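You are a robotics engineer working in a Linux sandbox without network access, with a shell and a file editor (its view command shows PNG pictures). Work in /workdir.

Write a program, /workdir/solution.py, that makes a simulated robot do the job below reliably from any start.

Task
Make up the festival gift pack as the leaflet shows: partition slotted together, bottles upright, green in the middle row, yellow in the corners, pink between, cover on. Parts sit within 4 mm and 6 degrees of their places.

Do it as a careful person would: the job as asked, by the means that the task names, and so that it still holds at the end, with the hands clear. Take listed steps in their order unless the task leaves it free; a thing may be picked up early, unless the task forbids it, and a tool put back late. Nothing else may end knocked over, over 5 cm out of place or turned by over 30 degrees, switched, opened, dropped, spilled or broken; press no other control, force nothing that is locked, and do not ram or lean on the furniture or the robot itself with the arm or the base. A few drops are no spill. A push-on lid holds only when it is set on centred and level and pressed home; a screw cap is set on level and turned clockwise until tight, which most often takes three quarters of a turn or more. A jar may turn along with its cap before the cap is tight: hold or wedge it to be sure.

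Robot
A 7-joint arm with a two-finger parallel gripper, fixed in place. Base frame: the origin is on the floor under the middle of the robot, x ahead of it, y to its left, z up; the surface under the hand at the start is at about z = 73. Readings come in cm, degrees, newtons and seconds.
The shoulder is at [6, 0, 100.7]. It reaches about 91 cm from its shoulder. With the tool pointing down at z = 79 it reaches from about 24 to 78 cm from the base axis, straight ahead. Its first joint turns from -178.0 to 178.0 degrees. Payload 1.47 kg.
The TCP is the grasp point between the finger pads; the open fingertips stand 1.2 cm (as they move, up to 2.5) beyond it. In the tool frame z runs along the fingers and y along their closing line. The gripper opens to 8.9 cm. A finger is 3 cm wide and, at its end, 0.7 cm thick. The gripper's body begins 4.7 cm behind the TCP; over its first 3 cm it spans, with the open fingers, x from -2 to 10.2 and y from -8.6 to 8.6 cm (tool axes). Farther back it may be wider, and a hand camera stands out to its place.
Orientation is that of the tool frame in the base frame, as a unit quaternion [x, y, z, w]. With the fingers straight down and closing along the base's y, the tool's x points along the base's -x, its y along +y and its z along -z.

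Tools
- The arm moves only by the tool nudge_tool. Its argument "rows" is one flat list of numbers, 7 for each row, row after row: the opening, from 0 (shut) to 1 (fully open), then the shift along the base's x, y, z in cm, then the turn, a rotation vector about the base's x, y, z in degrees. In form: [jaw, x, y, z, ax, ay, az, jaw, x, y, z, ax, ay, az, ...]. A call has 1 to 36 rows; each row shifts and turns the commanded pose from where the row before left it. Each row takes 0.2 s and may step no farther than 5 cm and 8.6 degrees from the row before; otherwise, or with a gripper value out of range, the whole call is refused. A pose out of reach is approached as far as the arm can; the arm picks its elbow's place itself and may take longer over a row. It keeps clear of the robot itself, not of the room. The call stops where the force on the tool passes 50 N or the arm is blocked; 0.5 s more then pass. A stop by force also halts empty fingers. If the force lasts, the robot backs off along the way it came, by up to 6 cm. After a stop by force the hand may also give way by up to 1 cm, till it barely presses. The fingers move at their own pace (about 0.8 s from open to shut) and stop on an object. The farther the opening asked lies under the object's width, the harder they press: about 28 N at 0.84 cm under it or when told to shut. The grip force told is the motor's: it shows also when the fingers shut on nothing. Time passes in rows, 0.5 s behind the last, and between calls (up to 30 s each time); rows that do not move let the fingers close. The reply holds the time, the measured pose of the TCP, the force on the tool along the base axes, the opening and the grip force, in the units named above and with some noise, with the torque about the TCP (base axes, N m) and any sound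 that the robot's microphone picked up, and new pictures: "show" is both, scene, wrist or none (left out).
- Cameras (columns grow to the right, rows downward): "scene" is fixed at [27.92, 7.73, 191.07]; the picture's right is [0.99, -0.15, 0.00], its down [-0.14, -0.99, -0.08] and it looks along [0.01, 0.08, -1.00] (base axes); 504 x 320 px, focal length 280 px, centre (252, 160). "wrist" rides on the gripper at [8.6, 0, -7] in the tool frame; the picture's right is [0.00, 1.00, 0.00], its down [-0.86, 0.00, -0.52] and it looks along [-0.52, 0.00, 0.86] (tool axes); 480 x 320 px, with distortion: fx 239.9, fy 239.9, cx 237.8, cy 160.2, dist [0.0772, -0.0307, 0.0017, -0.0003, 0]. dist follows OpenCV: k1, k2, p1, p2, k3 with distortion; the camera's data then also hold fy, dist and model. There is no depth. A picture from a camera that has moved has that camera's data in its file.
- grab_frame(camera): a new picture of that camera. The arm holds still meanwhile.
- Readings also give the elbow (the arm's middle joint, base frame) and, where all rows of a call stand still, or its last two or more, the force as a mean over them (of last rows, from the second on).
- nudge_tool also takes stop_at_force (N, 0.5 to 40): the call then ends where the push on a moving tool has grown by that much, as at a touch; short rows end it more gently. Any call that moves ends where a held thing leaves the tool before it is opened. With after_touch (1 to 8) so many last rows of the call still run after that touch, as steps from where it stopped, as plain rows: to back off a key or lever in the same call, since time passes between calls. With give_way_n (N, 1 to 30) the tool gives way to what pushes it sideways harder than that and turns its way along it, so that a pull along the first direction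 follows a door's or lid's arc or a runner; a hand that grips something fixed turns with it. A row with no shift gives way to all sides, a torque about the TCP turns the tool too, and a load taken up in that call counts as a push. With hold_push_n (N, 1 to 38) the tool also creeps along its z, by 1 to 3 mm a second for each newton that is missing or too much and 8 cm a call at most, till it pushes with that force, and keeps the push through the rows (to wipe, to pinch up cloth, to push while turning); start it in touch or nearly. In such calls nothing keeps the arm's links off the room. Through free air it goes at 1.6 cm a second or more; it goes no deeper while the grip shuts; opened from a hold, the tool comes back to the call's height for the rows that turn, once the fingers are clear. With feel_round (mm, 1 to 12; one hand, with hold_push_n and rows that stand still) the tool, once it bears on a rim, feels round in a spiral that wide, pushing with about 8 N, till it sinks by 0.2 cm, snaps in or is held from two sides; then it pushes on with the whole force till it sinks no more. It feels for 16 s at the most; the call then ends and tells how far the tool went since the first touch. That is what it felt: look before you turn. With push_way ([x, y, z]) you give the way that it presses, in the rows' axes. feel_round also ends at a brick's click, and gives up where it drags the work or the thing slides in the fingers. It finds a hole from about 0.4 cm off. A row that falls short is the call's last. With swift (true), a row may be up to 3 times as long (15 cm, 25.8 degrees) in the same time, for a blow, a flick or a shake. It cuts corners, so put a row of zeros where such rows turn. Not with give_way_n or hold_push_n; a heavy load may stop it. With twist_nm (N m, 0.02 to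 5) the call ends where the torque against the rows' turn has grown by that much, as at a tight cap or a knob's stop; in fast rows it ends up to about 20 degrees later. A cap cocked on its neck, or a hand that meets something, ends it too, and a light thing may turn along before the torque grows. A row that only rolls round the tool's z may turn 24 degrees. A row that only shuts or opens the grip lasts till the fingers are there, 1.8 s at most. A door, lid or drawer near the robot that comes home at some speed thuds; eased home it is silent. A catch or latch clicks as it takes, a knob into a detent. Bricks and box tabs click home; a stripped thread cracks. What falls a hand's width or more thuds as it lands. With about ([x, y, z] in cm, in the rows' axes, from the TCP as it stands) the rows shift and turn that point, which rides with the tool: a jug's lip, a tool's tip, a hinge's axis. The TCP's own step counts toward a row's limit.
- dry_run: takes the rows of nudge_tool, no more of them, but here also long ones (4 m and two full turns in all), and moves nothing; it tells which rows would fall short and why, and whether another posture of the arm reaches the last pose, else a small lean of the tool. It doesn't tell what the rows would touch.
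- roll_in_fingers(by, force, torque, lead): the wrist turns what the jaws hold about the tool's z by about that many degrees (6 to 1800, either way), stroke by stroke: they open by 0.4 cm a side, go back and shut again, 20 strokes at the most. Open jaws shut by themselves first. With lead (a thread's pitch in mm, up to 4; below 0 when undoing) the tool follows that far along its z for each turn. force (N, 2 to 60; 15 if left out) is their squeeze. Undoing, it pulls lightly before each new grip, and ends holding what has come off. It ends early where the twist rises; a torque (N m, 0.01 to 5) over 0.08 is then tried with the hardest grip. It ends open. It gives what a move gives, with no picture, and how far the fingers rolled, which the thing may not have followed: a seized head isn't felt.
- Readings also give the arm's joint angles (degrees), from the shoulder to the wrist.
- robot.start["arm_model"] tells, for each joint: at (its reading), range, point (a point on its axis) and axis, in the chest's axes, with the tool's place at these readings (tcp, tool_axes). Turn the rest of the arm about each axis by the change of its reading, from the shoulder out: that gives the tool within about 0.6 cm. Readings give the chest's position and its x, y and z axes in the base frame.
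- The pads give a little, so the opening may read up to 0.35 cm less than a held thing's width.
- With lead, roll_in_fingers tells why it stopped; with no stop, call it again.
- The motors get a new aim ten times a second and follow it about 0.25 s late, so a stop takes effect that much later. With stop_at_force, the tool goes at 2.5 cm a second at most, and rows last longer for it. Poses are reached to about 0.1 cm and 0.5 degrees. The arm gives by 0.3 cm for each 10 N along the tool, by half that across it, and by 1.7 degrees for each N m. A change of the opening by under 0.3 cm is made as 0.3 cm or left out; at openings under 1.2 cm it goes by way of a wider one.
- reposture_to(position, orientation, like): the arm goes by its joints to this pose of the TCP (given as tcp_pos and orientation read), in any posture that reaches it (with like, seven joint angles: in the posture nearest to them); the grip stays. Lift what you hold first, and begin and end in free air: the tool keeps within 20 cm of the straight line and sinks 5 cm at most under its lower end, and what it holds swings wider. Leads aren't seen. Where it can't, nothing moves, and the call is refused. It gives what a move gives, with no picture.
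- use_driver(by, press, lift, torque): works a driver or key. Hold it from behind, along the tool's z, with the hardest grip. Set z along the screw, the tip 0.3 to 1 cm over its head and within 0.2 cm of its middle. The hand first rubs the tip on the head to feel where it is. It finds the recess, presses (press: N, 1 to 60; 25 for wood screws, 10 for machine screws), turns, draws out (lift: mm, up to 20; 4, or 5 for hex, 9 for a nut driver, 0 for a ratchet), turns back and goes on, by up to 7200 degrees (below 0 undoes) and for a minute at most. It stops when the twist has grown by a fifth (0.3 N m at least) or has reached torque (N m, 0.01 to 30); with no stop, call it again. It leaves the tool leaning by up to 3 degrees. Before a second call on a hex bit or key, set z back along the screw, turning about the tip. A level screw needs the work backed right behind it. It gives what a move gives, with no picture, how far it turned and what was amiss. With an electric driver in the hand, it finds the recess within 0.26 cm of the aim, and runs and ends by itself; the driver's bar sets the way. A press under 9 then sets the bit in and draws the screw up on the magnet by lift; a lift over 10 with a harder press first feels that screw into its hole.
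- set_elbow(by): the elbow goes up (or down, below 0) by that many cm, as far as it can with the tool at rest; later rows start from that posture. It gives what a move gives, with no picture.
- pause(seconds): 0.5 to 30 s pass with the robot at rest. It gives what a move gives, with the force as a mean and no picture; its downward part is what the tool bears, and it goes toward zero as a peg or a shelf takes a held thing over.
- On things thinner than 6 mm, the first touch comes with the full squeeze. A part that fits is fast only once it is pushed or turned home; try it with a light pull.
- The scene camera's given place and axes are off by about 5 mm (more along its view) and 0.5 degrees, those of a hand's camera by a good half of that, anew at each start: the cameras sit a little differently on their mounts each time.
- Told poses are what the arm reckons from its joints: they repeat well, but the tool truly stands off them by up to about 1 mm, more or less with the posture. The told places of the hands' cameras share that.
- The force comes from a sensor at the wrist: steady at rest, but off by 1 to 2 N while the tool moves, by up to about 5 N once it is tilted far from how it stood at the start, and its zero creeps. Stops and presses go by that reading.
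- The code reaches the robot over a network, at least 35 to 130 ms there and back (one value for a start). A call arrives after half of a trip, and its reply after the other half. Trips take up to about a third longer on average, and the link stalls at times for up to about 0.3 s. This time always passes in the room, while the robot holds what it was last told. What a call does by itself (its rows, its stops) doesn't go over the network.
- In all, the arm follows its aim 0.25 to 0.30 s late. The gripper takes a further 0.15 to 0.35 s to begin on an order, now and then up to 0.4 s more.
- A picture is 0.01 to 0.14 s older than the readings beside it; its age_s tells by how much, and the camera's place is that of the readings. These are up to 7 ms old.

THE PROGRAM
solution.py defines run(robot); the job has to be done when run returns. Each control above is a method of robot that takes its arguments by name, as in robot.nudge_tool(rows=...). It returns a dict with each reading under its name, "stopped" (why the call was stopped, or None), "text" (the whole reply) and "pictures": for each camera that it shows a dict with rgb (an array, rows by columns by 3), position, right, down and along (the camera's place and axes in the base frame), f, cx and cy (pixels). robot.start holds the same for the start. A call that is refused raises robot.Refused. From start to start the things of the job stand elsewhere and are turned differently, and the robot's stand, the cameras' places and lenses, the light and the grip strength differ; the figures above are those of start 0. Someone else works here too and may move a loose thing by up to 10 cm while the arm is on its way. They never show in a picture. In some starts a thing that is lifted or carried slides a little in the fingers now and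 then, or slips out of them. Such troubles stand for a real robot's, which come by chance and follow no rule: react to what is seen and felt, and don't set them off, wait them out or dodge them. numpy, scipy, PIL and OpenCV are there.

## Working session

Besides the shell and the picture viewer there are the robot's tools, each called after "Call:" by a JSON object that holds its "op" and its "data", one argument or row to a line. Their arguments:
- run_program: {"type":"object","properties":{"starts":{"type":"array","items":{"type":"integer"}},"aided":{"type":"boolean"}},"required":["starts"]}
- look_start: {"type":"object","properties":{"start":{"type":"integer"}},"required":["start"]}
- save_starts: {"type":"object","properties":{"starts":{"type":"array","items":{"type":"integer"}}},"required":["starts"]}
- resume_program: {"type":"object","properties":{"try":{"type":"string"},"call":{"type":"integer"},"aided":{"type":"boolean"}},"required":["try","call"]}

Start 0 reads:
time_s: 0.0
tcp_pos: [41.83, 19.75, 105.31]
orientation: [0.0, 1.0, 0.0, 0.0]
wrist_force: [0.0, 0.0, 0.0]
torque: [0.0, 0.0, 0.0]
finger_gap: 8.88
gripper_force: 0.1
joint angles: [67.9, -16.8, -33.9, 116.9, -9.5, 77.4, -142.8]
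elbow: [7.1, -5.1, 130.01]
chest position: [0.01, -0.03, 100.69]
chest axes: [[1.0, 0.0, 0.0], [0.0, 1.0, 0.0], [0.0, 0.0, 1.0]]
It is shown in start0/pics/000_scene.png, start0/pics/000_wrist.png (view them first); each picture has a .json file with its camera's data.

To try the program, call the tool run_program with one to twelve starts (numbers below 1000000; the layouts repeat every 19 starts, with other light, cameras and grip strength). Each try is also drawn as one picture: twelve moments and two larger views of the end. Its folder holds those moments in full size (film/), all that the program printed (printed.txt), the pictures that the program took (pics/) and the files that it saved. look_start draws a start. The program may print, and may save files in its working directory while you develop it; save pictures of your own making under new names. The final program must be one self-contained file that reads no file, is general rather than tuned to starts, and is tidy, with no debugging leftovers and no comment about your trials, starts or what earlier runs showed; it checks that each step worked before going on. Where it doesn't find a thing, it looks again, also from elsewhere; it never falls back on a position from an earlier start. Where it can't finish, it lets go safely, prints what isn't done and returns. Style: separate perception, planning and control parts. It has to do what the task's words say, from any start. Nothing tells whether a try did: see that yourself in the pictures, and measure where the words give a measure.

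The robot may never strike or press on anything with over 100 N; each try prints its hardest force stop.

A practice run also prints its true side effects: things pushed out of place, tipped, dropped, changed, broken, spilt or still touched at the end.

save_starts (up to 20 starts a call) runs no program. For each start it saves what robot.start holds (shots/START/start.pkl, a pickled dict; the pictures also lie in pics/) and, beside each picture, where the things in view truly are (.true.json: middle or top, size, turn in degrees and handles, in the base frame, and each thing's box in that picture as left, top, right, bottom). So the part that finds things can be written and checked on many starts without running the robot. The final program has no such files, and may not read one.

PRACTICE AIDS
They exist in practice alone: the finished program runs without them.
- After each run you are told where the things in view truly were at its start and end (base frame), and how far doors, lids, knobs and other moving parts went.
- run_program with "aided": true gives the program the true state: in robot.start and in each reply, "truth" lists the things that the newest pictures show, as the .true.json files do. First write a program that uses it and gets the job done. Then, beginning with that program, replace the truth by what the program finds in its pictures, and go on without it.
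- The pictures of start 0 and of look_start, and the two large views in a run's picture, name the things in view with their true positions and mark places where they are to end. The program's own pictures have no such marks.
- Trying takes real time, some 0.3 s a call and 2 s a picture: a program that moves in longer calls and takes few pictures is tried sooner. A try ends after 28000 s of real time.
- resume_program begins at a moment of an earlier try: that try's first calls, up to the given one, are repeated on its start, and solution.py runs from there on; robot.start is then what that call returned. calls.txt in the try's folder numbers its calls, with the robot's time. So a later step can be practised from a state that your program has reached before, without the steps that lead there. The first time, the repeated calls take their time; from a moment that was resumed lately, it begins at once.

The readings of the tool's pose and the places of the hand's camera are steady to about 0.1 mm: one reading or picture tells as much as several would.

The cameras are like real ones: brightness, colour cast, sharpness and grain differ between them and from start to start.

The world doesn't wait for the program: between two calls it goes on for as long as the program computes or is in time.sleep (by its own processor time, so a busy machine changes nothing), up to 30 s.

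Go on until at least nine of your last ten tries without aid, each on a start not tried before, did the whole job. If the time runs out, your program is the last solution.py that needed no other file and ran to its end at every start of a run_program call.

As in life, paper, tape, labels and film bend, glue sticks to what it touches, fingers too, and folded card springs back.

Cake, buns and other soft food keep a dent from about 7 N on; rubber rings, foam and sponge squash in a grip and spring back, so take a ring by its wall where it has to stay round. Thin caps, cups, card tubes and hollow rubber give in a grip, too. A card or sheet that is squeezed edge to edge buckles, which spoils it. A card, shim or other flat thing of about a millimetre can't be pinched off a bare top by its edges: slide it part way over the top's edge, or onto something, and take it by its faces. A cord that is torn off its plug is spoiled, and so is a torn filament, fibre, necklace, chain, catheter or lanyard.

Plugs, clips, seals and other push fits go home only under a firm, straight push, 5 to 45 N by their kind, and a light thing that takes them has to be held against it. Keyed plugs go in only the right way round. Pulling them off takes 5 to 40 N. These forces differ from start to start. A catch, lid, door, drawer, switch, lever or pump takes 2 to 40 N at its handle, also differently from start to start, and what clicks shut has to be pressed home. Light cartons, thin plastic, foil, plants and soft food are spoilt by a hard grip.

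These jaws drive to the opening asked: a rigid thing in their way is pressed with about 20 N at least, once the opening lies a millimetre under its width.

```bash
cd /workdir; ls -laR . | head -50; cat start0/pics/*.json; nproc; free -g; python3 -c "import cv2, scipy, numpy, sys; print(cv2.__version__, scipy.__version__, numpy.__version__, sys.version)"
```

```text
.:
total 16
drwxr-xr-x  4 agent agent 4096 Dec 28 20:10 .
drwxr-xr-x 22 root  root  4096 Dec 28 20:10 ..
drwxr-xr-x  2 agent agent 4096 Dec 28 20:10 pics
drwxr-xr-x  3 agent agent 4096 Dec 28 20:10 start0

./pics:
total 8
drwxr-xr-x 2 agent agent 4096 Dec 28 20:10 .
drwxr-xr-x 4 agent agent 4096 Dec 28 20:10 ..

./start0:
total 12
drwxr-xr-x 3 agent agent 4096 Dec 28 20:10 .
drwxr-xr-x 4 agent agent 4096 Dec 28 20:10 ..
drwxr-xr-x 2 agent agent 4096 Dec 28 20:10 pics

./start0/pics:
total 484
drwxr-xr-x 2 agent agent   4096 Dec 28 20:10 .
drwxr-xr-x 3 agent agent   4096 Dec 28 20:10 ..
-rw-r--r-- 1 agent agent    195 Jan  1  1970 000_scene.json
-rw-r--r-- 1 agent agent 256581 Jan  1  1970 000_scene.png
-rw-r--r-- 1 agent agent    273 Jan  1  1970 000_wrist.json
-rw-r--r-- 1 agent agent 218205 Jan  1  1970 000_wrist.png
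{"position": [27.92, 7.73, 191.07], "right": [0.9894, -0.1452, 0.0], "down": [-0.1447, -0.9862, -0.0807], "along": [0.0117, 0.0798, -0.9967], "f": 280.0, "cx": 252.0, "cy": 160.0, "age_s": 0.122}{"position": [33.25, 19.67, 112.29], "right": [-0.0001, 1.0, 0.0013], "down": [0.8562, -0.0006, 0.5166], "along": [0.5167, 0.0012, -0.8562], "f": 239.9, "cx": 237.8, "cy": 160.2, "fy": 239.9, "dist": [0.0772, -0.0307, 0.0017, -0.0003, 0], "model": "radial", "age_s": 0.134}2
               total        used        free      shared  buff/cache   available
Mem:               3           0           3           0           0           3
Swap:              0           0           0
4.12.0 1.16.1 2.3.5 3.13.15 (main, Aug  5 2026, 12:25:43) [GCC 15.3.0]
```

View /workdir/start0/pics/000_scene.png

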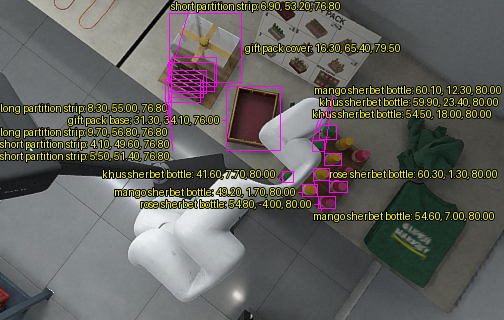

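View /workdir/start0/pics/000_wrist.png

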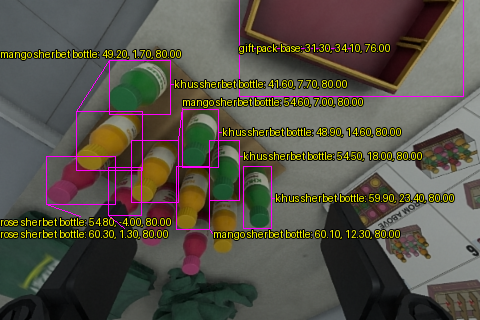

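Call:
{"op": "save_starts", "data": {
  "starts": [0,1,2,3,4,5,6,7,8,9,10,11,12,13,14,15,16,17,18]
}}

```text
shots/0: start.pkl, pics/000_scene.true.json, pics/000_wrist.true.json
shots/1: start.pkl, pics/000_scene.true.json, pics/000_wrist.true.json
shots/2: start.pkl, pics/000_scene.true.json, pics/000_wrist.true.json
shots/3: start.pkl, pics/000_scene.true.json, pics/000_wrist.true.json
shots/4: start.pkl, pics/000_scene.true.json, pics/000_wrist.true.json
shots/5: start.pkl, pics/000_scene.true.json, pics/000_wrist.true.json
shots/6: start.pkl, pics/000_scene.true.json, pics/000_wrist.true.json
shots/7: start.pkl, pics/000_scene.true.json, pics/000_wrist.true.json
shots/8: start.pkl, pics/000_scene.true.json, pics/000_wrist.true.json
shots/9: start.pkl, pics/000_scene.true.json, pics/000_wrist.true.json
shots/10: start.pkl, pics/000_scene.true.json, pics/000_wrist.true.json
shots/11: start.pkl, pics/000_scene.true.json, pics/000_wrist.true.json
shots/12: start.pkl, pics/000_scene.true.json, pics/000_wrist.true.json
shots/13: start.pkl, pics/000_scene.true.json, pics/000_wrist.true.json
shots/14: start.pkl, pics/000_scene.true.json, pics/000_wrist.true.json
shots/15: start.pkl, pics/000_scene.true.json, pics/000_wrist.true.json
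shots/16: start.pkl, pics/000_scene.true.json, pics/000_wrist.true.json
shots/17: start.pkl, pics/000_scene.true.json, pics/000_wrist.true.json
shots/18: start.pkl, pics/000_scene.true.json, pics/000_wrist.true.json
```

Call:
{"op": "look_start", "data": {
  "start": 1
}}

```text
time_s: 0.0
tcp_pos: [45.43, 8.98, 98.76]
orientation: [0.001, 1.0, -0.001, 0.0]
wrist_force: [0.0, 0.0, 0.0]
torque: [0.0, 0.0, 0.0]
finger_gap: 8.88
gripper_force: 0.0
joint angles: [93.2, -40.7, -64.6, 124.9, -37.1, 78.2, -135.9]
elbow: [11.71, -17.11, 124.39]
chest position: [0.0, -0.01, 100.7]
chest axes: [[1.0, 0.0, 0.0], [0.0, 1.0, 0.0], [0.0, 0.0, 1.0]]
pictures: runs/002_start1/pics/000_scene.png, runs/002_start1/pics/000_wrist.png
```

```bash
cd /workdir; ls -R shots/0 runs; cat shots/0/pics/000_scene.true.json; echo; cat shots/0/pics/000_wrist.true.json; python3 -c "
import pickle
s=pickle.load(open('shots/0/start.pkl','rb'))
for k,v in s.items():
    if k=='pictures':
        for c,p in v.items(): print(c,{a:(b if a!='rgb' else b.shape) for a,b in p.items()})
    else: print(k,v)
"
```

```text
runs:
002_start1

runs/002_start1:
pics

runs/002_start1/pics:
000_scene.json
000_scene.png
000_wrist.json
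000_wrist.png

shots/0:
pics
start.pkl

shots/0/pics:
000_scene.json
000_scene.png
000_scene.true.json
000_wrist.json
000_wrist.png
000_wrist.true.json
{"time_s": 0.0, "things": [{"name": "gift pack base", "centre": [31.3, 34.1, 76.0], "size": [23.1, 17.8, 6.0], "yaw": 71.0, "tilt": 0, "foot_top_z": [73.0, 79.0], "box": [226, 86, 280, 150]}, {"name": "gift pack cover", "centre": [16.3, 65.4, 79.5], "size": [22.9, 17.6, 11.5], "yaw": -38.0, "tilt": 0, "foot_top_z": [73.8, 85.3], "box": [169, 13, 241, 82]}, {"name": "long partition strip", "centre": [8.3, 55.0, 76.8], "size": [20.7, 0.3, 6.0], "yaw": -38.0, "tilt": 0, "foot_top_z": [73.8, 79.8], "box": [168, 62, 214, 91]}, {"name": "long partition strip", "centre": [9.7, 56.8, 76.8], "size": [20.7, 0.3, 6.0], "yaw": -38.0, "tilt": 0, "foot_top_z": [73.8, 79.8], "box": [171, 57, 216, 86]}, {"name": "short partition strip", "centre": [4.1, 49.6, 76.8], "size": [15.4, 0.3, 6.0], "yaw": -38.0, "tilt": 0, "foot_top_z": [73.8, 79.8], "box": [165, 79, 200, 102]}, {"name": "short partition strip", "centre": [5.5, 51.4, 76.8], "size": [15.4, 0.3, 6.0], "yaw": -38.0, "tilt": 0, "foot_top_z": [73.8, 79.8], "box": [168, 74, 203, 97]}, {"name": "short partition strip", "centre": [6.9, 53.2, 76.8], "size": [15.4, 0.3, 6.0], "yaw": -38.0, "tilt": 0, "foot_top_z": [73.8, 79.8], "box": [171, 70, 206, 93]}, {"name": "mango sherbet bottle", "centre": [49.2, 1.7, 80.0], "size": [4.5, 4.5, 12.4], "yaw": 72.0, "tilt": 0, "foot_top_z": [73.8, 86.2], "box": [302, 184, 317, 196]}, {"name": "rose sherbet bottle", "centre": [54.8, -4.0, 80.0], "size": [4.5, 4.5, 12.4], "yaw": 63.0, "tilt": 0, "foot_top_z": [73.8, 86.2], "box": [318, 196, 335, 208]}, {"name": "rose sherbet bottle", "centre": [60.3, 1.3, 80.0], "size": [4.5, 4.5, 12.4], "yaw": 45.0, "tilt":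 0, "foot_top_z": [73.8, 86.2], "box": [329, 181, 347, 192]}, {"name": "mango sherbet bottle", "centre": [54.6, 7.0, 80.0], "size": [4.5, 4.5, 12.4], "yaw": 54.0, "tilt": 0, "foot_top_z": [73.8, 86.2], "box": [313, 168, 329, 180]}, {"name": "khus sherbet bottle", "centre": [41.6, 7.7, 80.0], "size": [4.5, 4.5, 12.4], "yaw": -62.0, "tilt": 0, "foot_top_z": [73.8, 86.2], "box": [282, 171, 293, 182]}, {"name": "khus sherbet bottle", "centre": [48.9, 14.6, 80.0], "size": [4.5, 4.5, 12.4], "yaw": 51.0, "tilt": 0, "foot_top_z": [73.8, 86.2]}, {"name": "khus sherbet bottle", "centre": [54.5, 18.0, 80.0], "size": [4.5, 4.5, 12.4], "yaw": 45.0, "tilt": 0, "foot_top_z": [73.8, 86.2], "box": [312, 140, 324, 151]}, {"name": "khus sherbet bottle", "centre": [59.9, 23.4, 80.0], "size": [4.5, 4.5, 12.4], "yaw": 27.0, "tilt": 0, "foot_top_z": [73.8, 86.2], "box": [319, 125, 336, 139]}, {"name": "mango sherbet bottle", "centre": [60.1, 12.3, 80.0], "size": [4.5, 4.5, 12.4], "yaw": 36.0, "tilt": 0, "foot_top_z": [73.8, 86.2], "box": [324, 153, 341, 165]}]}
{"time_s": 0.0, "things": [{"name": "gift pack base", "centre": [31.3, 34.1, 76.0], "size": [23.1, 17.8, 6.0], "yaw": 71.0, "tilt": 0, "foot_top_z": [73.0, 79.0], "box": [239, -4, 463, 96]}, {"name": "gift pack cover", "centre": [16.3, 65.4, 79.5], "size": [22.9, 17.6, 11.5], "yaw": -38.0, "tilt": 0, "foot_top_z": [73.8, 85.3]}, {"name": "long partition strip", "centre": [8.3, 55.0, 76.8], "size": [20.7, 0.3, 6.0], "yaw": -38.0, "tilt": 0, "foot_top_z": [73.8, 79.8]}, {"name": "long partition strip", "centre": [9.7, 56.8, 76.8], "size": [20.7, 0.3, 6.0], "yaw": -38.0, "tilt": 0, "foot_top_z": [73.8, 79.8]}, {"name": "short partition strip", "centre": [4.1, 49.6, 76.8], "size": [15.4, 0.3, 6.0], "yaw": -38.0, "tilt": 0, "foot_top_z": [73.8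, 79.8]}, {"name": "short partition strip", "centre": [5.5, 51.4, 76.8], "size": [15.4, 0.3, 6.0], "yaw": -38.0, "tilt": 0, "foot_top_z": [73.8, 79.8]}, {"name": "short partition strip", "centre": [6.9, 53.2, 76.8], "size": [15.4, 0.3, 6.0], "yaw": -38.0, "tilt": 0, "foot_top_z": [73.8, 79.8]}, {"name": "mango sherbet bottle", "centre": [49.2, 1.7, 80.0], "size": [4.5, 4.5, 12.4], "yaw": 72.0, "tilt": 0, "foot_top_z": [73.8, 86.2], "box": [76, 111, 142, 170]}, {"name": "rose sherbet bottle", "centre": [54.8, -4.0, 80.0], "size": [4.5, 4.5, 12.4], "yaw": 63.0, "tilt": 0, "foot_top_z": [73.8, 86.2], "box": [46, 156, 115, 204]}, {"name": "rose sherbet bottle", "centre": [60.3, 1.3, 80.0], "size": [4.5, 4.5, 12.4], "yaw": 45.0, "tilt": 0, "foot_top_z": [73.8, 86.2], "box": [108, 167, 141, 215]}, {"name": "mango sherbet bottle", "centre": [54.6, 7.0, 80.0], "size": [4.5, 4.5, 12.4], "yaw": 54.0, "tilt": 0, "foot_top_z": [73.8, 86.2], "box": [131, 140, 178, 202]}, {"name": "khus sherbet bottle", "centre": [41.6, 7.7, 80.0], "size": [4.5, 4.5, 12.4], "yaw": -62.0, "tilt": 0, "foot_top_z": [73.8, 86.2], "box": [109, 60, 170, 114]}, {"name": "khus sherbet bottle", "centre": [48.9, 14.6, 80.0], "size": [4.5, 4.5, 12.4], "yaw": 51.0, "tilt": 0, "foot_top_z": [73.8, 86.2], "box": [182, 109, 218, 167]}, {"name": "khus sherbet bottle", "centre": [54.5, 18.0, 80.0], "size": [4.5, 4.5, 12.4], "yaw": 45.0, "tilt": 0, "foot_top_z": [73.8, 86.2], "box": [209, 140, 239, 200]}, {"name": "khus sherbet bottle", "centre": [59.9, 23.4, 80.0], "size": [4.5, 4.5, 12.4], "yaw": 27.0, "tilt": 0, "foot_top_z": [73.8, 86.2], "box": [243, 166, 271, 228]}, {"name": "mango sherbet bottle", "centre": [60.1, 12.3, 80.0], "size": [4.5, 4.5, 12.4], "yaw": 36.0, "tilt": 0, "foot_top_z": [73.8, 86.2], "box": [176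, 166, 209, 229]}]}stopped None
text time_s: 0.0
tcp_pos: [41.83, 19.75, 105.31]
orientation: [0.0, 1.0, 0.0, 0.0]
wrist_force: [0.0, 0.0, 0.0]
torque: [0.0, 0.0, 0.0]
finger_gap: 8.88
gripper_force: 0.1
joint angles: [67.9, -16.8, -33.9, 116.9, -9.5, 77.4, -142.8]
elbow: [7.1, -5.1, 130.01]
chest position: [0.01, -0.03, 100.69]
chest axes: [[1.0, 0.0, 0.0], [0.0, 1.0, 0.0], [0.0, 0.0, 1.0]]
time_s 0.0
tcp_pos [41.83, 19.75, 105.31]
orientation [0.0, 1.0, 0.0, 0.0]
wrist_force [0.0, 0.0, 0.0]
torque [0.0, 0.0, 0.0]
finger_gap 8.88
gripper_force 0.1
joint angles [67.9, -16.8, -33.9, 116.9, -9.5, 77.4, -142.8]
elbow [7.1, -5.1, 130.01]
chest position [0.01, -0.03, 100.69]
chest axes [[1.0, 0.0, 0.0], [0.0, 1.0, 0.0], [0.0, 0.0, 1.0]]
scene {'position': array([ 27.92,   7.73, 191.07]), 'right': array([ 0.9894, -0.1452,  0.    ]), 'down': array([-0.1447, -0.9862, -0.0807]), 'along': array([ 0.0117,  0.0798, -0.9967]), 'f': 280.0, 'cx': 252.0, 'cy': 160.0, 'age_s': 0.122, 'rgb': (320, 504, 3)}
wrist {'position': array([ 33.25,  19.67, 112.29]), 'right': array([-1.0e-04,  1.0e+00,  1.3e-03]), 'down': array([ 8.562e-01, -6.000e-04,  5.166e-01]), 'along': array([ 0.5167,  0.0012, -0.8562]), 'f': 239.9, 'cx': 237.8, 'cy': 160.2, 'fy': 239.9, 'dist': array([ 0.0772, -0.0307,  0.0017, -0.0003,  0.    ]), 'model': 'radial', 'age_s': 0.134, 'rgb': (320, 480, 3)}
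arm_model {'at': [67.92, -16.82, -33.9, 116.86, -9.46, 77.41, -142.79], 'range': [[-175.0, 175.0], [-116.0, 118.0], [-175.0, 175.0], [-3.0, 181.0], [-175.0, 175.0], [-95.0, 178.0], [-175.0, 175.0]], 'point': [[6.0, 0.0, 0.0], [6.0, 0.0, 0.0], [2.81, -7.86, 28.05], [7.09, -5.09, 29.31], [35.8, 15.13, 29.29], [35.8, 15.13, 29.29], [41.84, 19.74, 19.59]], 'axis': [[0.0, 0.0, 1.0], [-0.9267, 0.3759, 0.0], [-0.1088, -0.2681, 0.9572], [-0.5684, 0.8068, 0.1614], [0.7767, 0.5909, -0.2182], [-0.6053, 0.796, 0.001], [-0.0008, 0.0007, -1.0]], 'slides': [False, False, False, False, False, False, False], 'tcp': [41.83, 19.75, 4.61], 'tool_axes': [[-1.0, -0.0007, 0.0008], [-0.0007, 1.0, 0.0007], [-0.0008, 0.0007, -1.0]]}
```

View /workdir/runs/002_start1/pics/000_scene.png

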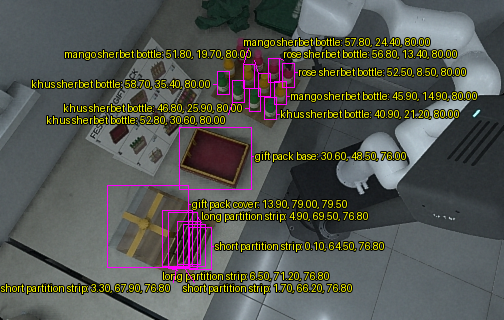

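```bash
cd /workdir; mkdir -p v; cat > mont.py <<'E'
import sys, cv2, numpy as np
def mont(files, out, cols=3, s=1.0):
    ims=[cv2.imread(f) for f in files]
    ims=[cv2.resize(i,None,fx=s,fy=s,interpolation=cv2.INTER_CUBIC) for i in ims]
    h=max(i.shape[0] for i in ims); w=max(i.shape[1] for i in ims)
    rows=(len(ims)+cols-1)//cols
    M=np.zeros((rows*h,cols*w,3),np.uint8)
    for k,i in enumerate(ims):
        M[k//cols*h:k//cols*h+i.shape[0],k%cols*w:k%cols*w+i.shape[1]]=i
    cv2.imwrite(out,M)
if __name__=='__main__':
    mont(sys.argv[4:],sys.argv[1],int(sys.argv[2]),float(sys.argv[3]))
E
python3 mont.py v/a.png 1 3 shots/0/pics/000_scene.png
python3 mont.py v/b.png 4 1 $(for i in 0 1 2 3 4 5 6 7 8 9 10 11 12 13 14 15 16 17 18; do echo shots/$i/pics/000_scene.png; done)
python3 mont.py v/c.png 4 1 $(for i in 0 1 2 3 4 5 6 7 8 9 10 11 12 13 14 15 16 17 18; do echo shots/$i/pics/000_wrist.png; done)
python3 - <<'E'
import json,pickle,numpy as np
for i in range(19):
    s=pickle.load(open(f'shots/{i}/start.pkl','rb'))
    t=json.load(open(f'shots/{i}/pics/000_scene.true.json'))['things']
    print(i,s['tcp_pos'],s['pictures']['scene']['position'],s['pictures']['scene']['f'],s['pictures']['wrist']['f'],len(t))
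    for x in t:
        if 'bottle' not in x['name']: print('    ',x['name'],x['centre'],x['size'],x['yaw'],x['foot_top_z'], round(float(np.hypot(*x['centre'][:2])),1))
    b=[x for x in t if 'bottle' in x['name']]
    print('    ',b[0]['size'],b[0]['foot_top_z'],[(x['name'][0],x['centre'][:2]) for x in b])
E
```

```text
0 [41.83, 19.75, 105.31] [ 27.92   7.73 191.07] 280.0 239.9 16
     gift pack base [31.3, 34.1, 76.0] [23.1, 17.8, 6.0] 71.0 [73.0, 79.0] 46.3
     gift pack cover [16.3, 65.4, 79.5] [22.9, 17.6, 11.5] -38.0 [73.8, 85.3] 67.4
     long partition strip [8.3, 55.0, 76.8] [20.7, 0.3, 6.0] -38.0 [73.8, 79.8] 55.6
     long partition strip [9.7, 56.8, 76.8] [20.7, 0.3, 6.0] -38.0 [73.8, 79.8] 57.6
     short partition strip [4.1, 49.6, 76.8] [15.4, 0.3, 6.0] -38.0 [73.8, 79.8] 49.8
     short partition strip [5.5, 51.4, 76.8] [15.4, 0.3, 6.0] -38.0 [73.8, 79.8] 51.7
     short partition strip [6.9, 53.2, 76.8] [15.4, 0.3, 6.0] -38.0 [73.8, 79.8] 53.6
     [4.5, 4.5, 12.4] [73.8, 86.2] [('m', [49.2, 1.7]), ('r', [54.8, -4.0]), ('r', [60.3, 1.3]), ('m', [54.6, 7.0]), ('k', [41.6, 7.7]), ('k', [48.9, 14.6]), ('k', [54.5, 18.0]), ('k', [59.9, 23.4]), ('m', [60.1, 12.3])]
1 [45.43, 8.98, 98.76] [ -5.93  46.26 185.12] 290.0 239.9 16
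     gift pack base [30.6, 48.5, 76.0] [23.1, 17.8, 6.0] -130.0 [73.0, 79.0] 57.3
     gift pack cover [13.9, 79.0, 79.5] [22.9, 17.6, 11.5] -44.0 [73.8, 85.3] 80.2
     long partition strip [4.9, 69.5, 76.8] [20.7, 0.3, 6.0] -44.0 [73.8, 79.8] 69.7
     long partition strip [6.5, 71.2, 76.8] [20.7, 0.3, 6.0] -44.0 [73.8, 79.8] 71.5
     short partition strip [0.1, 64.5, 76.8] [15.4, 0.3, 6.0] -44.0 [73.8, 79.8] 64.5
     short partition strip [1.7, 66.2, 76.8] [15.4, 0.3, 6.0] -44.0 [73.8, 79.8] 66.2
     short partition strip [3.3, 67.9, 76.8] [15.4, 0.3, 6.0] -44.0 [73.8, 79.8] 68.0
     [4.5, 4.5, 12.4] [73.8, 86.2] [('m', [45.9, 14.9]), ('r', [52.5, 8.5]), ('r', [56.8, 13.4]), ('m', [51.8, 19.7]), ('k', [40.9, 21.2]), ('k', [46.8, 25.9]), ('k', [52.8, 30.6]), ('k', [58.7, 35.4]), ('m', [57.8, 24.4])]
2 [48.52, -20.86, 100.2] [ 16.97 -23.53 186.06] 279.1 239.9 16
     gift pack base [45.7, -1.2, 76.0] [23.1, 17.8, 6.0] -86.0 [73.0, 79.0] 45.7
     gift pack cover [53.4, 32.1, 79.5] [22.9, 17.6, 11.5] -89.0 [73.8, 85.3] 62.3
     long partition strip [40.3, 32.0, 76.8] [20.7, 0.3, 6.0] -89.0 [73.8, 79.8] 51.5
     long partition strip [42.6, 32.0, 76.8] [20.7, 0.3, 6.0] -89.0 [73.8, 79.8] 53.3
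     short partition strip [33.4, 31.9, 76.8] [15.4, 0.3, 6.0] -89.0 [73.8, 79.8] 46.2
     short partition strip [35.7, 31.9, 76.8] [15.4, 0.3, 6.0] -89.0 [73.8, 79.8] 47.9
     short partition strip [38.0, 31.9, 76.8] [15.4, 0.3, 6.0] -89.0 [73.8, 79.8] 49.6
     [4.5, 4.5, 12.4] [73.8, 86.2] [('m', [33.8, -33.6]), ('r', [33.9, -43.0]), ('r', [42.9, -39.9]), ('m', [41.3, -32.1]), ('k', [32.2, -25.8]), ('k', [39.6, -24.2]), ('k', [47.1, -22.7]), ('k', [54.5, -21.1]), ('m', [48.7, -30.5])]
3 [13.13, 36.22, 109.28] [ -1.95  40.8  181.8 ] 272.5 239.9 16
     gift pack base [32.9, 51.5, 76.0] [23.1, 17.8, 6.0] 107.0 [73.0, 79.0] 61.1
     gift pack cover [14.8, 80.3, 79.5] [22.9, 17.6, 11.5] -39.0 [73.8, 85.3] 81.7
     long partition strip [6.6, 70.1, 76.8] [20.7, 0.3, 6.0] -39.0 [73.8, 79.8] 70.4
     long partition strip [8.0, 71.9, 76.8] [20.7, 0.3, 6.0] -39.0 [73.8, 79.8] 72.3
     short partition strip [2.3, 64.7, 76.8] [15.4, 0.3, 6.0] -39.0 [73.8, 79.8] 64.7
     short partition strip [3.7, 66.5, 76.8] [15.4, 0.3, 6.0] -39.0 [73.8, 79.8] 66.6
     short partition strip [5.2, 68.3, 76.8] [15.4, 0.3, 6.0] -39.0 [73.8, 79.8] 68.5
     [4.5, 4.5, 12.4] [73.8, 86.2] [('m', [44.6, 20.2]), ('r', [50.6, 13.6]), ('r', [56.5, 18.4]), ('m', [51.4, 24.6]), ('k', [40.4, 26.0]), ('k', [46.3, 30.8]), ('k', [52.2, 35.6]), ('k', [56.5, 40.9]), ('m', [57.1, 31.4])]
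4 [46.14, 3.04, 98.57] [ -1.22  40.04 183.69] 290.5 239.9 16
     gift pack base [30.3, 38.8, 76.0] [23.1, 17.8, 6.0] -145.0 [73.0, 79.0] 49.2
     gift pack cover [18.5, 64.2, 79.5] [22.9, 17.6, 11.5] -47.0 [73.8, 85.3] 66.8
     long partition strip [8.8, 55.4, 76.8] [20.7, 0.3, 6.0] -47.0 [73.8, 79.8] 56.1
     long partition strip [10.5, 56.9, 76.8] [20.7, 0.3, 6.0] -47.0 [73.8, 79.8] 57.9
     short partition strip [3.8, 50.7, 76.8] [15.4, 0.3, 6.0] -47.0 [73.8, 79.8] 50.8
     short partition strip [5.4, 52.2, 76.8] [15.4, 0.3, 6.0] -47.0 [73.8, 79.8] 52.5
     short partition strip [7.1, 53.8, 76.8] [15.4, 0.3, 6.0] -47.0 [73.8, 79.8] 54.3
     [4.5, 4.5, 12.4] [73.8, 86.2] [('m', [53.8, -0.3]), ('r', [60.3, -4.9]), ('r', [64.7, 1.4]), ('m', [58.1, 5.9]), ('k', [47.2, 4.2]), ('k', [51.5, 10.5]), ('k', [55.8, 16.7]), ('k', [60.2, 23.0]), ('m', [62.4, 12.2])]
5 [24.6, 40.86, 101.9] [ 73.77 -23.39 149.83] 396.4 239.9 16
     gift pack base [43.1, 45.7, 76.0] [23.1, 17.8, 6.0] -143.0 [73.0, 79.0] 62.8
     gift pack cover [23.2, 69.7, 79.5] [22.9, 17.6, 11.5] -44.0 [73.8, 85.3] 73.5
     long partition strip [14.1, 60.4, 76.8] [20.7, 0.3, 6.0] -44.0 [73.8, 79.8] 62.0
     long partition strip [15.7, 62.0, 76.8] [20.7, 0.3, 6.0] -44.0 [73.8, 79.8] 64.0
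     short partition strip [9.2, 55.5, 76.8] [15.4, 0.3, 6.0] -44.0 [73.8, 79.8] 56.3
     short partition strip [10.9, 57.1, 76.8] [15.4, 0.3, 6.0] -44.0 [73.8, 79.8] 58.1
     short partition strip [12.5, 58.7, 76.8] [15.4, 0.3, 6.0] -44.0 [73.8, 79.8] 60.0
     [4.5, 4.5, 12.4] [73.8, 86.2] [('m', [53.0, 16.7]), ('r', [58.4, 9.9]), ('r', [64.0, 17.1]), ('m', [58.0, 22.4]), ('k', [47.0, 22.0]), ('k', [52.0, 27.7]), ('k', [57.0, 33.4]), ('k', [62.0, 39.1]), ('m', [63.0, 28.1])]
6 [12.05, 35.44, 99.02] [ -6.04  47.46 178.47] 262.2 239.9 16
     gift pack base [33.3, 37.3, 76.0] [23.1, 17.8, 6.0] 41.0 [73.0, 79.0] 50.0
     gift pack cover [15.6, 65.8, 79.5] [22.9, 17.6, 11.5] -45.0 [73.8, 85.3] 67.6
     long partition strip [6.3, 56.6, 76.8] [20.7, 0.3, 6.0] -45.0 [73.8, 79.8] 56.9
     long partition strip [7.9, 58.2, 76.8] [20.7, 0.3, 6.0] -45.0 [73.8, 79.8] 58.7
     short partition strip [1.4, 51.7, 76.8] [15.4, 0.3, 6.0] -45.0 [73.8, 79.8] 51.7
     short partition strip [3.0, 53.3, 76.8] [15.4, 0.3, 6.0] -45.0 [73.8, 79.8] 53.4
     short partition strip [4.7, 55.0, 76.8] [15.4, 0.3, 6.0] -45.0 [73.8, 79.8] 55.2
     [4.5, 4.5, 12.4] [73.8, 86.2] [('m', [47.6, 6.8]), ('r', [53.9, -0.4]), ('r', [58.6, 7.0]), ('m', [52.7, 12.4]), ('k', [41.7, 12.2]), ('k', [46.8, 17.8]), ('k', [51.9, 23.4]), ('k', [57.1, 29.0]), ('m', [57.8, 18.0])]
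7 [46.14, 3.53, 103.49] [ -9.77  37.85 214.16] 394.3 239.9 16
     gift pack base [40.9, 34.5, 76.0] [23.1, 17.8, 6.0] -134.0 [73.0, 79.0] 53.5
     gift pack cover [28.0, 64.9, 79.5] [22.9, 17.6, 11.5] -63.0 [73.8, 85.3] 70.7
     long partition strip [16.3, 58.9, 76.8] [20.7, 0.3, 6.0] -63.0 [73.8, 79.8] 61.1
     long partition strip [18.4, 60.0, 76.8] [20.7, 0.3, 6.0] -63.0 [73.8, 79.8] 62.8
     short partition strip [10.2, 55.8, 76.8] [15.4, 0.3, 6.0] -63.0 [73.8, 79.8] 56.7
     short partition strip [12.3, 56.8, 76.8] [15.4, 0.3, 6.0] -63.0 [73.8, 79.8] 58.1
     short partition strip [14.3, 57.9, 76.8] [15.4, 0.3, 6.0] -63.0 [73.8, 79.8] 59.6
     [4.5, 4.5, 12.4] [73.8, 86.2] [('m', [57.6, 4.7]), ('r', [63.5, 0.8]), ('r', [69.3, 5.8]), ('m', [64.0, 11.9]), ('k', [53.0, 12.9]), ('k', [58.7, 17.9]), ('k', [64.5, 22.9]), ('k', [70.2, 27.9]), ('m', [69.7, 16.9])]
8 [36.6, 14.37, 109.34] [ 32.17   7.59 183.67] 267.5 239.9 16
     gift pack base [56.9, 15.6, 76.0] [23.1, 17.8, 6.0] -16.0 [73.0, 79.0] 59.0
     gift pack cover [61.3, 47.9, 79.5] [22.9, 17.6, 11.5] 79.0 [73.8, 85.3] 77.8
     long partition strip [47.6, 46.3, 76.8] [20.7, 0.3, 6.0] -102.0 [73.8, 79.8] 66.4
     long partition strip [49.9, 45.8, 76.8] [20.7, 0.3, 6.0] -102.0 [73.8, 79.8] 67.7
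     short partition strip [40.9, 47.7, 76.8] [15.4, 0.3, 6.0] -102.0 [73.8, 79.8] 62.8
     short partition strip [43.1, 47.2, 76.8] [15.4, 0.3, 6.0] -102.0 [73.8, 79.8] 63.9
     short partition strip [45.4, 46.7, 76.8] [15.4, 0.3, 6.0] -102.0 [73.8, 79.8] 65.1
     [4.5, 4.5, 12.4] [73.8, 86.2] [('m', [41.8, -11.6]), ('r', [40.9, -19.6]), ('r', [48.5, -20.5]), ('m', [49.4, -12.5]), ('k', [42.8, -3.7]), ('k', [50.3, -4.6]), ('k', [57.9, -5.4]), ('k', [65.4, -6.3]), ('m', [56.9, -13.4])]
9 [39.16, 1.34, 106.67] [ -3.88  27.85 181.51] 319.1 239.9 16
     gift pack base [28.6, 41.9, 76.0] [23.1, 17.8, 6.0] -51.0 [73.0, 79.0] 50.7
     gift pack cover [16.9, 72.5, 79.5] [22.9, 17.6, 11.5] -42.0 [73.8, 85.3] 74.4
     long partition strip [8.1, 62.8, 76.8] [20.7, 0.3, 6.0] -42.0 [73.8, 79.8] 63.3
     long partition strip [9.7, 64.5, 76.8] [20.7, 0.3, 6.0] -42.0 [73.8, 79.8] 65.2
     short partition strip [3.5, 57.7, 76.8] [15.4, 0.3, 6.0] -42.0 [73.8, 79.8] 57.8
     short partition strip [5.0, 59.4, 76.8] [15.4, 0.3, 6.0] -42.0 [73.8, 79.8] 59.6
     short partition strip [6.6, 61.1, 76.8] [15.4, 0.3, 6.0] -42.0 [73.8, 79.8] 61.5
     [4.5, 4.5, 12.4] [73.8, 86.2] [('m', [44.5, 17.3]), ('r', [49.9, 9.5]), ('r', [55.5, 17.3]), ('m', [49.7, 22.8]), ('k', [38.7, 22.8]), ('k', [43.9, 28.3]), ('k', [49.1, 33.8]), ('k', [54.3, 39.4]), ('m', [54.9, 28.3])]
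10 [28.97, 25.82, 102.56] [-59.42 104.66 153.48] 439.6 239.9 16
     gift pack base [32.2, 34.4, 76.0] [23.1, 17.8, 6.0] -51.0 [73.0, 79.0] 47.1
     gift pack cover [15.1, 64.0, 79.5] [22.9, 17.6, 11.5] -42.0 [73.8, 85.3] 65.8
     long partition strip [6.4, 54.2, 76.8] [20.7, 0.3, 6.0] -42.0 [73.8, 79.8] 54.6
     long partition strip [7.9, 55.9, 76.8] [20.7, 0.3, 6.0] -42.0 [73.8, 79.8] 56.5
     short partition strip [1.8, 49.1, 76.8] [15.4, 0.3, 6.0] -42.0 [73.8, 79.8] 49.1
     short partition strip [3.3, 50.8, 76.8] [15.4, 0.3, 6.0] -42.0 [73.8, 79.8] 50.9
     short partition strip [4.8, 52.5, 76.8] [15.4, 0.3, 6.0] -42.0 [73.8, 79.8] 52.7
     [4.5, 4.5, 12.4] [73.8, 86.2] [('m', [44.7, 3.4]), ('r', [51.3, -0.2]), ('r', [56.5, 5.3]), ('m', [50.6, 10.8]), ('k', [38.3, 10.7]), ('k', [44.8, 16.3]), ('k', [50.0, 21.8]), ('k', [55.2, 27.3]), ('m', [55.8, 16.3])]
11 [23.33, 44.26, 101.89] [  0.29  35.59 182.97] 274.9 239.9 16
     gift pack base [34.8, 30.1, 76.0] [23.1, 17.8, 6.0] 4.0 [73.0, 79.0] 46.0
     gift pack cover [22.2, 59.7, 79.5] [22.9, 17.6, 11.5] -43.0 [73.8, 85.3] 63.7
     long partition strip [13.2, 50.1, 76.8] [20.7, 0.3, 6.0] -43.0 [73.8, 79.8] 51.8
     long partition strip [14.8, 51.8, 76.8] [20.7, 0.3, 6.0] -43.0 [73.8, 79.8] 53.9
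     short partition strip [8.5, 45.1, 76.8] [15.4, 0.3, 6.0] -43.0 [73.8, 79.8] 45.9
     short partition strip [10.1, 46.8, 76.8] [15.4, 0.3, 6.0] -43.0 [73.8, 79.8] 47.9
     short partition strip [11.7, 48.5, 76.8] [15.4, 0.3, 6.0] -43.0 [73.8, 79.8] 49.9
     [4.5, 4.5, 12.4] [73.8, 86.2] [('m', [55.1, -2.1]), ('r', [64.1, -8.8]), ('r', [68.3, -2.2]), ('m', [62.6, 3.4]), ('k', [50.1, 3.1]), ('k', [56.9, 9.0]), ('k', [62.2, 14.4]), ('k', [67.5, 19.8]), ('m', [67.9, 8.8])]
12 [43.74, 30.53, 99.66] [ 38.81   8.71 180.97] 282.1 239.9 16
     gift pack base [35.6, 47.2, 76.0] [23.1, 17.8, 6.0] -163.0 [73.0, 79.0] 59.1
     gift pack cover [21.2, 74.5, 79.5] [22.9, 17.6, 11.5] -50.0 [73.8, 85.3] 77.5
     long partition strip [11.2, 66.1, 76.8] [20.7, 0.3, 6.0] -50.0 [73.8, 79.8] 67.0
     long partition strip [13.0, 67.5, 76.8] [20.7, 0.3, 6.0] -50.0 [73.8, 79.8] 68.7
     short partition strip [5.9, 61.6, 76.8] [15.4, 0.3, 6.0] -50.0 [73.8, 79.8] 61.9
     short partition strip [7.7, 63.1, 76.8] [15.4, 0.3, 6.0] -50.0 [73.8, 79.8] 63.6
     short partition strip [9.4, 64.6, 76.8] [15.4, 0.3, 6.0] -50.0 [73.8, 79.8] 65.3
     [4.5, 4.5, 12.4] [73.8, 86.2] [('m', [45.9, 17.7]), ('r', [52.4, 10.6]), ('r', [58.4, 17.2]), ('m', [53.5, 23.5]), ('k', [42.6, 25.1]), ('k', [48.6, 29.8]), ('k', [54.6, 34.5]), ('k', [60.6, 39.1]), ('m', [59.5, 28.2])]
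13 [42.01, 32.95, 107.32] [ 20.19   4.91 215.69] 429.4 239.9 16
     gift pack base [36.4, 49.8, 76.0] [23.1, 17.8, 6.0] 93.0 [73.0, 79.0] 61.7
     gift pack cover [18.8, 75.1, 79.5] [22.9, 17.6, 11.5] -46.0 [73.8, 85.3] 77.4
     long partition strip [9.3, 66.0, 76.8] [20.7, 0.3, 6.0] -46.0 [73.8, 79.8] 66.7
     long partition strip [11.0, 67.6, 76.8] [20.7, 0.3, 6.0] -46.0 [73.8, 79.8] 68.5
     short partition strip [4.3, 61.2, 76.8] [15.4, 0.3, 6.0] -46.0 [73.8, 79.8] 61.4
     short partition strip [6.0, 62.8, 76.8] [15.4, 0.3, 6.0] -46.0 [73.8, 79.8] 63.1
     short partition strip [7.7, 64.4, 76.8] [15.4, 0.3, 6.0] -46.0 [73.8, 79.8] 64.9
     [4.5, 4.5, 12.4] [73.8, 86.2] [('m', [50.1, 19.8]), ('r', [55.7, 14.2]), ('r', [61.1, 19.6]), ('m', [55.4, 25.2]), ('k', [44.4, 25.5]), ('k', [49.7, 30.9]), ('k', [55.1, 36.2]), ('k', [58.9, 42.6]), ('m', [60.8, 30.6])]
14 [46.29, -0.48, 100.46] [  0.66  40.76 185.29] 278.6 239.9 16
     gift pack base [39.4, 47.6, 76.0] [23.1, 17.8, 6.0] 153.0 [73.0, 79.0] 61.8
     gift pack cover [16.1, 77.6, 79.5] [22.9, 17.6, 11.5] -48.0 [73.8, 85.3] 79.3
     long partition strip [6.4, 68.8, 76.8] [20.7, 0.3, 6.0] -48.0 [73.8, 79.8] 69.1
     long partition strip [8.1, 70.3, 76.8] [20.7, 0.3, 6.0] -48.0 [73.8, 79.8] 70.8
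     short partition strip [1.3, 64.1, 76.8] [15.4, 0.3, 6.0] -48.0 [73.8, 79.8] 64.1
     short partition strip [3.0, 65.7, 76.8] [15.4, 0.3, 6.0] -48.0 [73.8, 79.8] 65.8
     short partition strip [4.7, 67.2, 76.8] [15.4, 0.3, 6.0] -48.0 [73.8, 79.8] 67.4
     [4.5, 4.5, 12.4] [73.8, 86.2] [('m', [49.8, 14.3]), ('r', [56.0, 9.8]), ('r', [60.9, 13.7]), ('m', [55.4, 19.5]), ('k', [44.3, 20.1]), ('k', [49.9, 25.3]), ('k', [55.4, 30.5]), ('k', [60.9, 35.8]), ('m', [60.9, 24.7])]
15 [38.59, -17.78, 107.81] [ 25.75  40.88 182.29] 278.7 239.9 16
     gift pack base [52.4, 14.2, 76.0] [23.1, 17.8, 6.0] -25.0 [73.0, 79.0] 54.3
     gift pack cover [58.7, 45.8, 79.5] [22.9, 17.6, 11.5] -93.0 [73.8, 85.3] 74.5
     long partition strip [45.7, 46.5, 76.8] [20.7, 0.3, 6.0] -93.0 [73.8, 79.8] 65.2
     long partition strip [48.0, 46.4, 76.8] [20.7, 0.3, 6.0] -93.0 [73.8, 79.8] 66.8
     short partition strip [38.8, 46.8, 76.8] [15.4, 0.3, 6.0] -93.0 [73.8, 79.8] 60.8
     short partition strip [41.1, 46.7, 76.8] [15.4, 0.3, 6.0] -93.0 [73.8, 79.8] 62.2
     short partition strip [43.4, 46.6, 76.8] [15.4, 0.3, 6.0] -93.0 [73.8, 79.8] 63.7
     [4.5, 4.5, 12.4] [73.8, 86.2] [('m', [36.1, -20.7]), ('r', [35.7, -28.7]), ('r', [43.3, -29.0]), ('m', [43.7, -21.0]), ('k', [36.4, -12.7]), ('k', [44.0, -13.0]), ('k', [51.6, -13.4]), ('k', [59.2, -13.7]), ('m', [51.2, -21.3])]
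16 [42.13, 2.99, 103.87] [  8.13  36.24 181.71] 290.6 239.9 16
     gift pack base [41.6, 45.8, 76.0] [23.1, 17.8, 6.0] -127.0 [73.0, 79.0] 61.9
     gift pack cover [25.9, 74.5, 79.5] [22.9, 17.6, 11.5] -48.0 [73.8, 85.3] 78.9
     long partition strip [16.1, 65.8, 76.8] [20.7, 0.3, 6.0] -48.0 [73.8, 79.8] 67.7
     long partition strip [17.8, 67.3, 76.8] [20.7, 0.3, 6.0] -48.0 [73.8, 79.8] 69.6
     short partition strip [10.9, 61.2, 76.8] [15.4, 0.3, 6.0] -48.0 [73.8, 79.8] 62.2
     short partition strip [12.7, 62.7, 76.8] [15.4, 0.3, 6.0] -48.0 [73.8, 79.8] 64.0
     short partition strip [14.4, 64.2, 76.8] [15.4, 0.3, 6.0] -48.0 [73.8, 79.8] 65.8
     [4.5, 4.5, 12.4] [73.8, 86.2] [('m', [53.6, 21.4]), ('r', [57.6, 13.1]), ('r', [64.3, 18.5]), ('m', [60.1, 25.3]), ('k', [49.5, 28.2]), ('k', [55.9, 32.2]), ('k', [62.4, 36.1]), ('k', [68.9, 40.1]), ('m', [66.6, 29.3])]
17 [45.45, 18.92, 109.23] [-37.9   57.73 154.05] 335.2 239.9 16
     gift pack base [36.9, 33.9, 76.0] [23.1, 17.8, 6.0] -78.0 [73.0, 79.0] 50.1
     gift pack cover [18.6, 62.2, 79.5] [22.9, 17.6, 11.5] -41.0 [73.8, 85.3] 64.9
     long partition strip [9.9, 52.4, 76.8] [20.7, 0.3, 6.0] -41.0 [73.8, 79.8] 53.3
     long partition strip [11.4, 54.1, 76.8] [20.7, 0.3, 6.0] -41.0 [73.8, 79.8] 55.3
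     short partition strip [5.4, 47.2, 76.8] [15.4, 0.3, 6.0] -41.0 [73.8, 79.8] 47.5
     short partition strip [6.9, 48.9, 76.8] [15.4, 0.3, 6.0] -41.0 [73.8, 79.8] 49.4
     short partition strip [8.4, 50.6, 76.8] [15.4, 0.3, 6.0] -41.0 [73.8, 79.8] 51.3
     [4.5, 4.5, 12.4] [73.8, 86.2] [('m', [51.8, -1.1]), ('r', [57.9, -4.8]), ('r', [62.9, 0.9]), ('m', [55.8, 6.8]), ('k', [45.8, 5.6]), ('k', [50.7, 11.3]), ('k', [55.7, 17.1]), ('k', [60.6, 22.9]), ('m', [61.7, 11.9])]
18 [40.58, 34.71, 107.89] [ 16.31   5.6  219.81] 439.6 239.9 16
     gift pack base [31.7, 44.0, 76.0] [23.1, 17.8, 6.0] -154.0 [73.0, 79.0] 54.2
     gift pack cover [16.5, 69.5, 79.5] [22.9, 17.6, 11.5] -55.0 [73.8, 85.3] 71.4
     long partition strip [5.8, 61.9, 76.8] [20.7, 0.3, 6.0] -55.0 [73.8, 79.8] 62.2
     long partition strip [7.7, 63.2, 76.8] [20.7, 0.3, 6.0] -55.0 [73.8, 79.8] 63.7
     short partition strip [0.2, 57.9, 76.8] [15.4, 0.3, 6.0] -55.0 [73.8, 79.8] 57.9
     short partition strip [2.1, 59.3, 76.8] [15.4, 0.3, 6.0] -55.0 [73.8, 79.8] 59.3
     short partition strip [3.9, 60.6, 76.8] [15.4, 0.3, 6.0] -55.0 [73.8, 79.8] 60.7
     [4.5, 4.5, 12.4] [73.8, 86.2] [('m', [45.6, 16.3]), ('r', [51.0, 10.4]), ('r', [56.6, 15.4]), ('m', [51.3, 21.4]), ('k', [40.3, 22.2]), ('k', [45.9, 27.3]), ('k', [51.5, 32.4]), ('k', [57.2, 37.5]), ('m', [56.9, 26.5])]
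```

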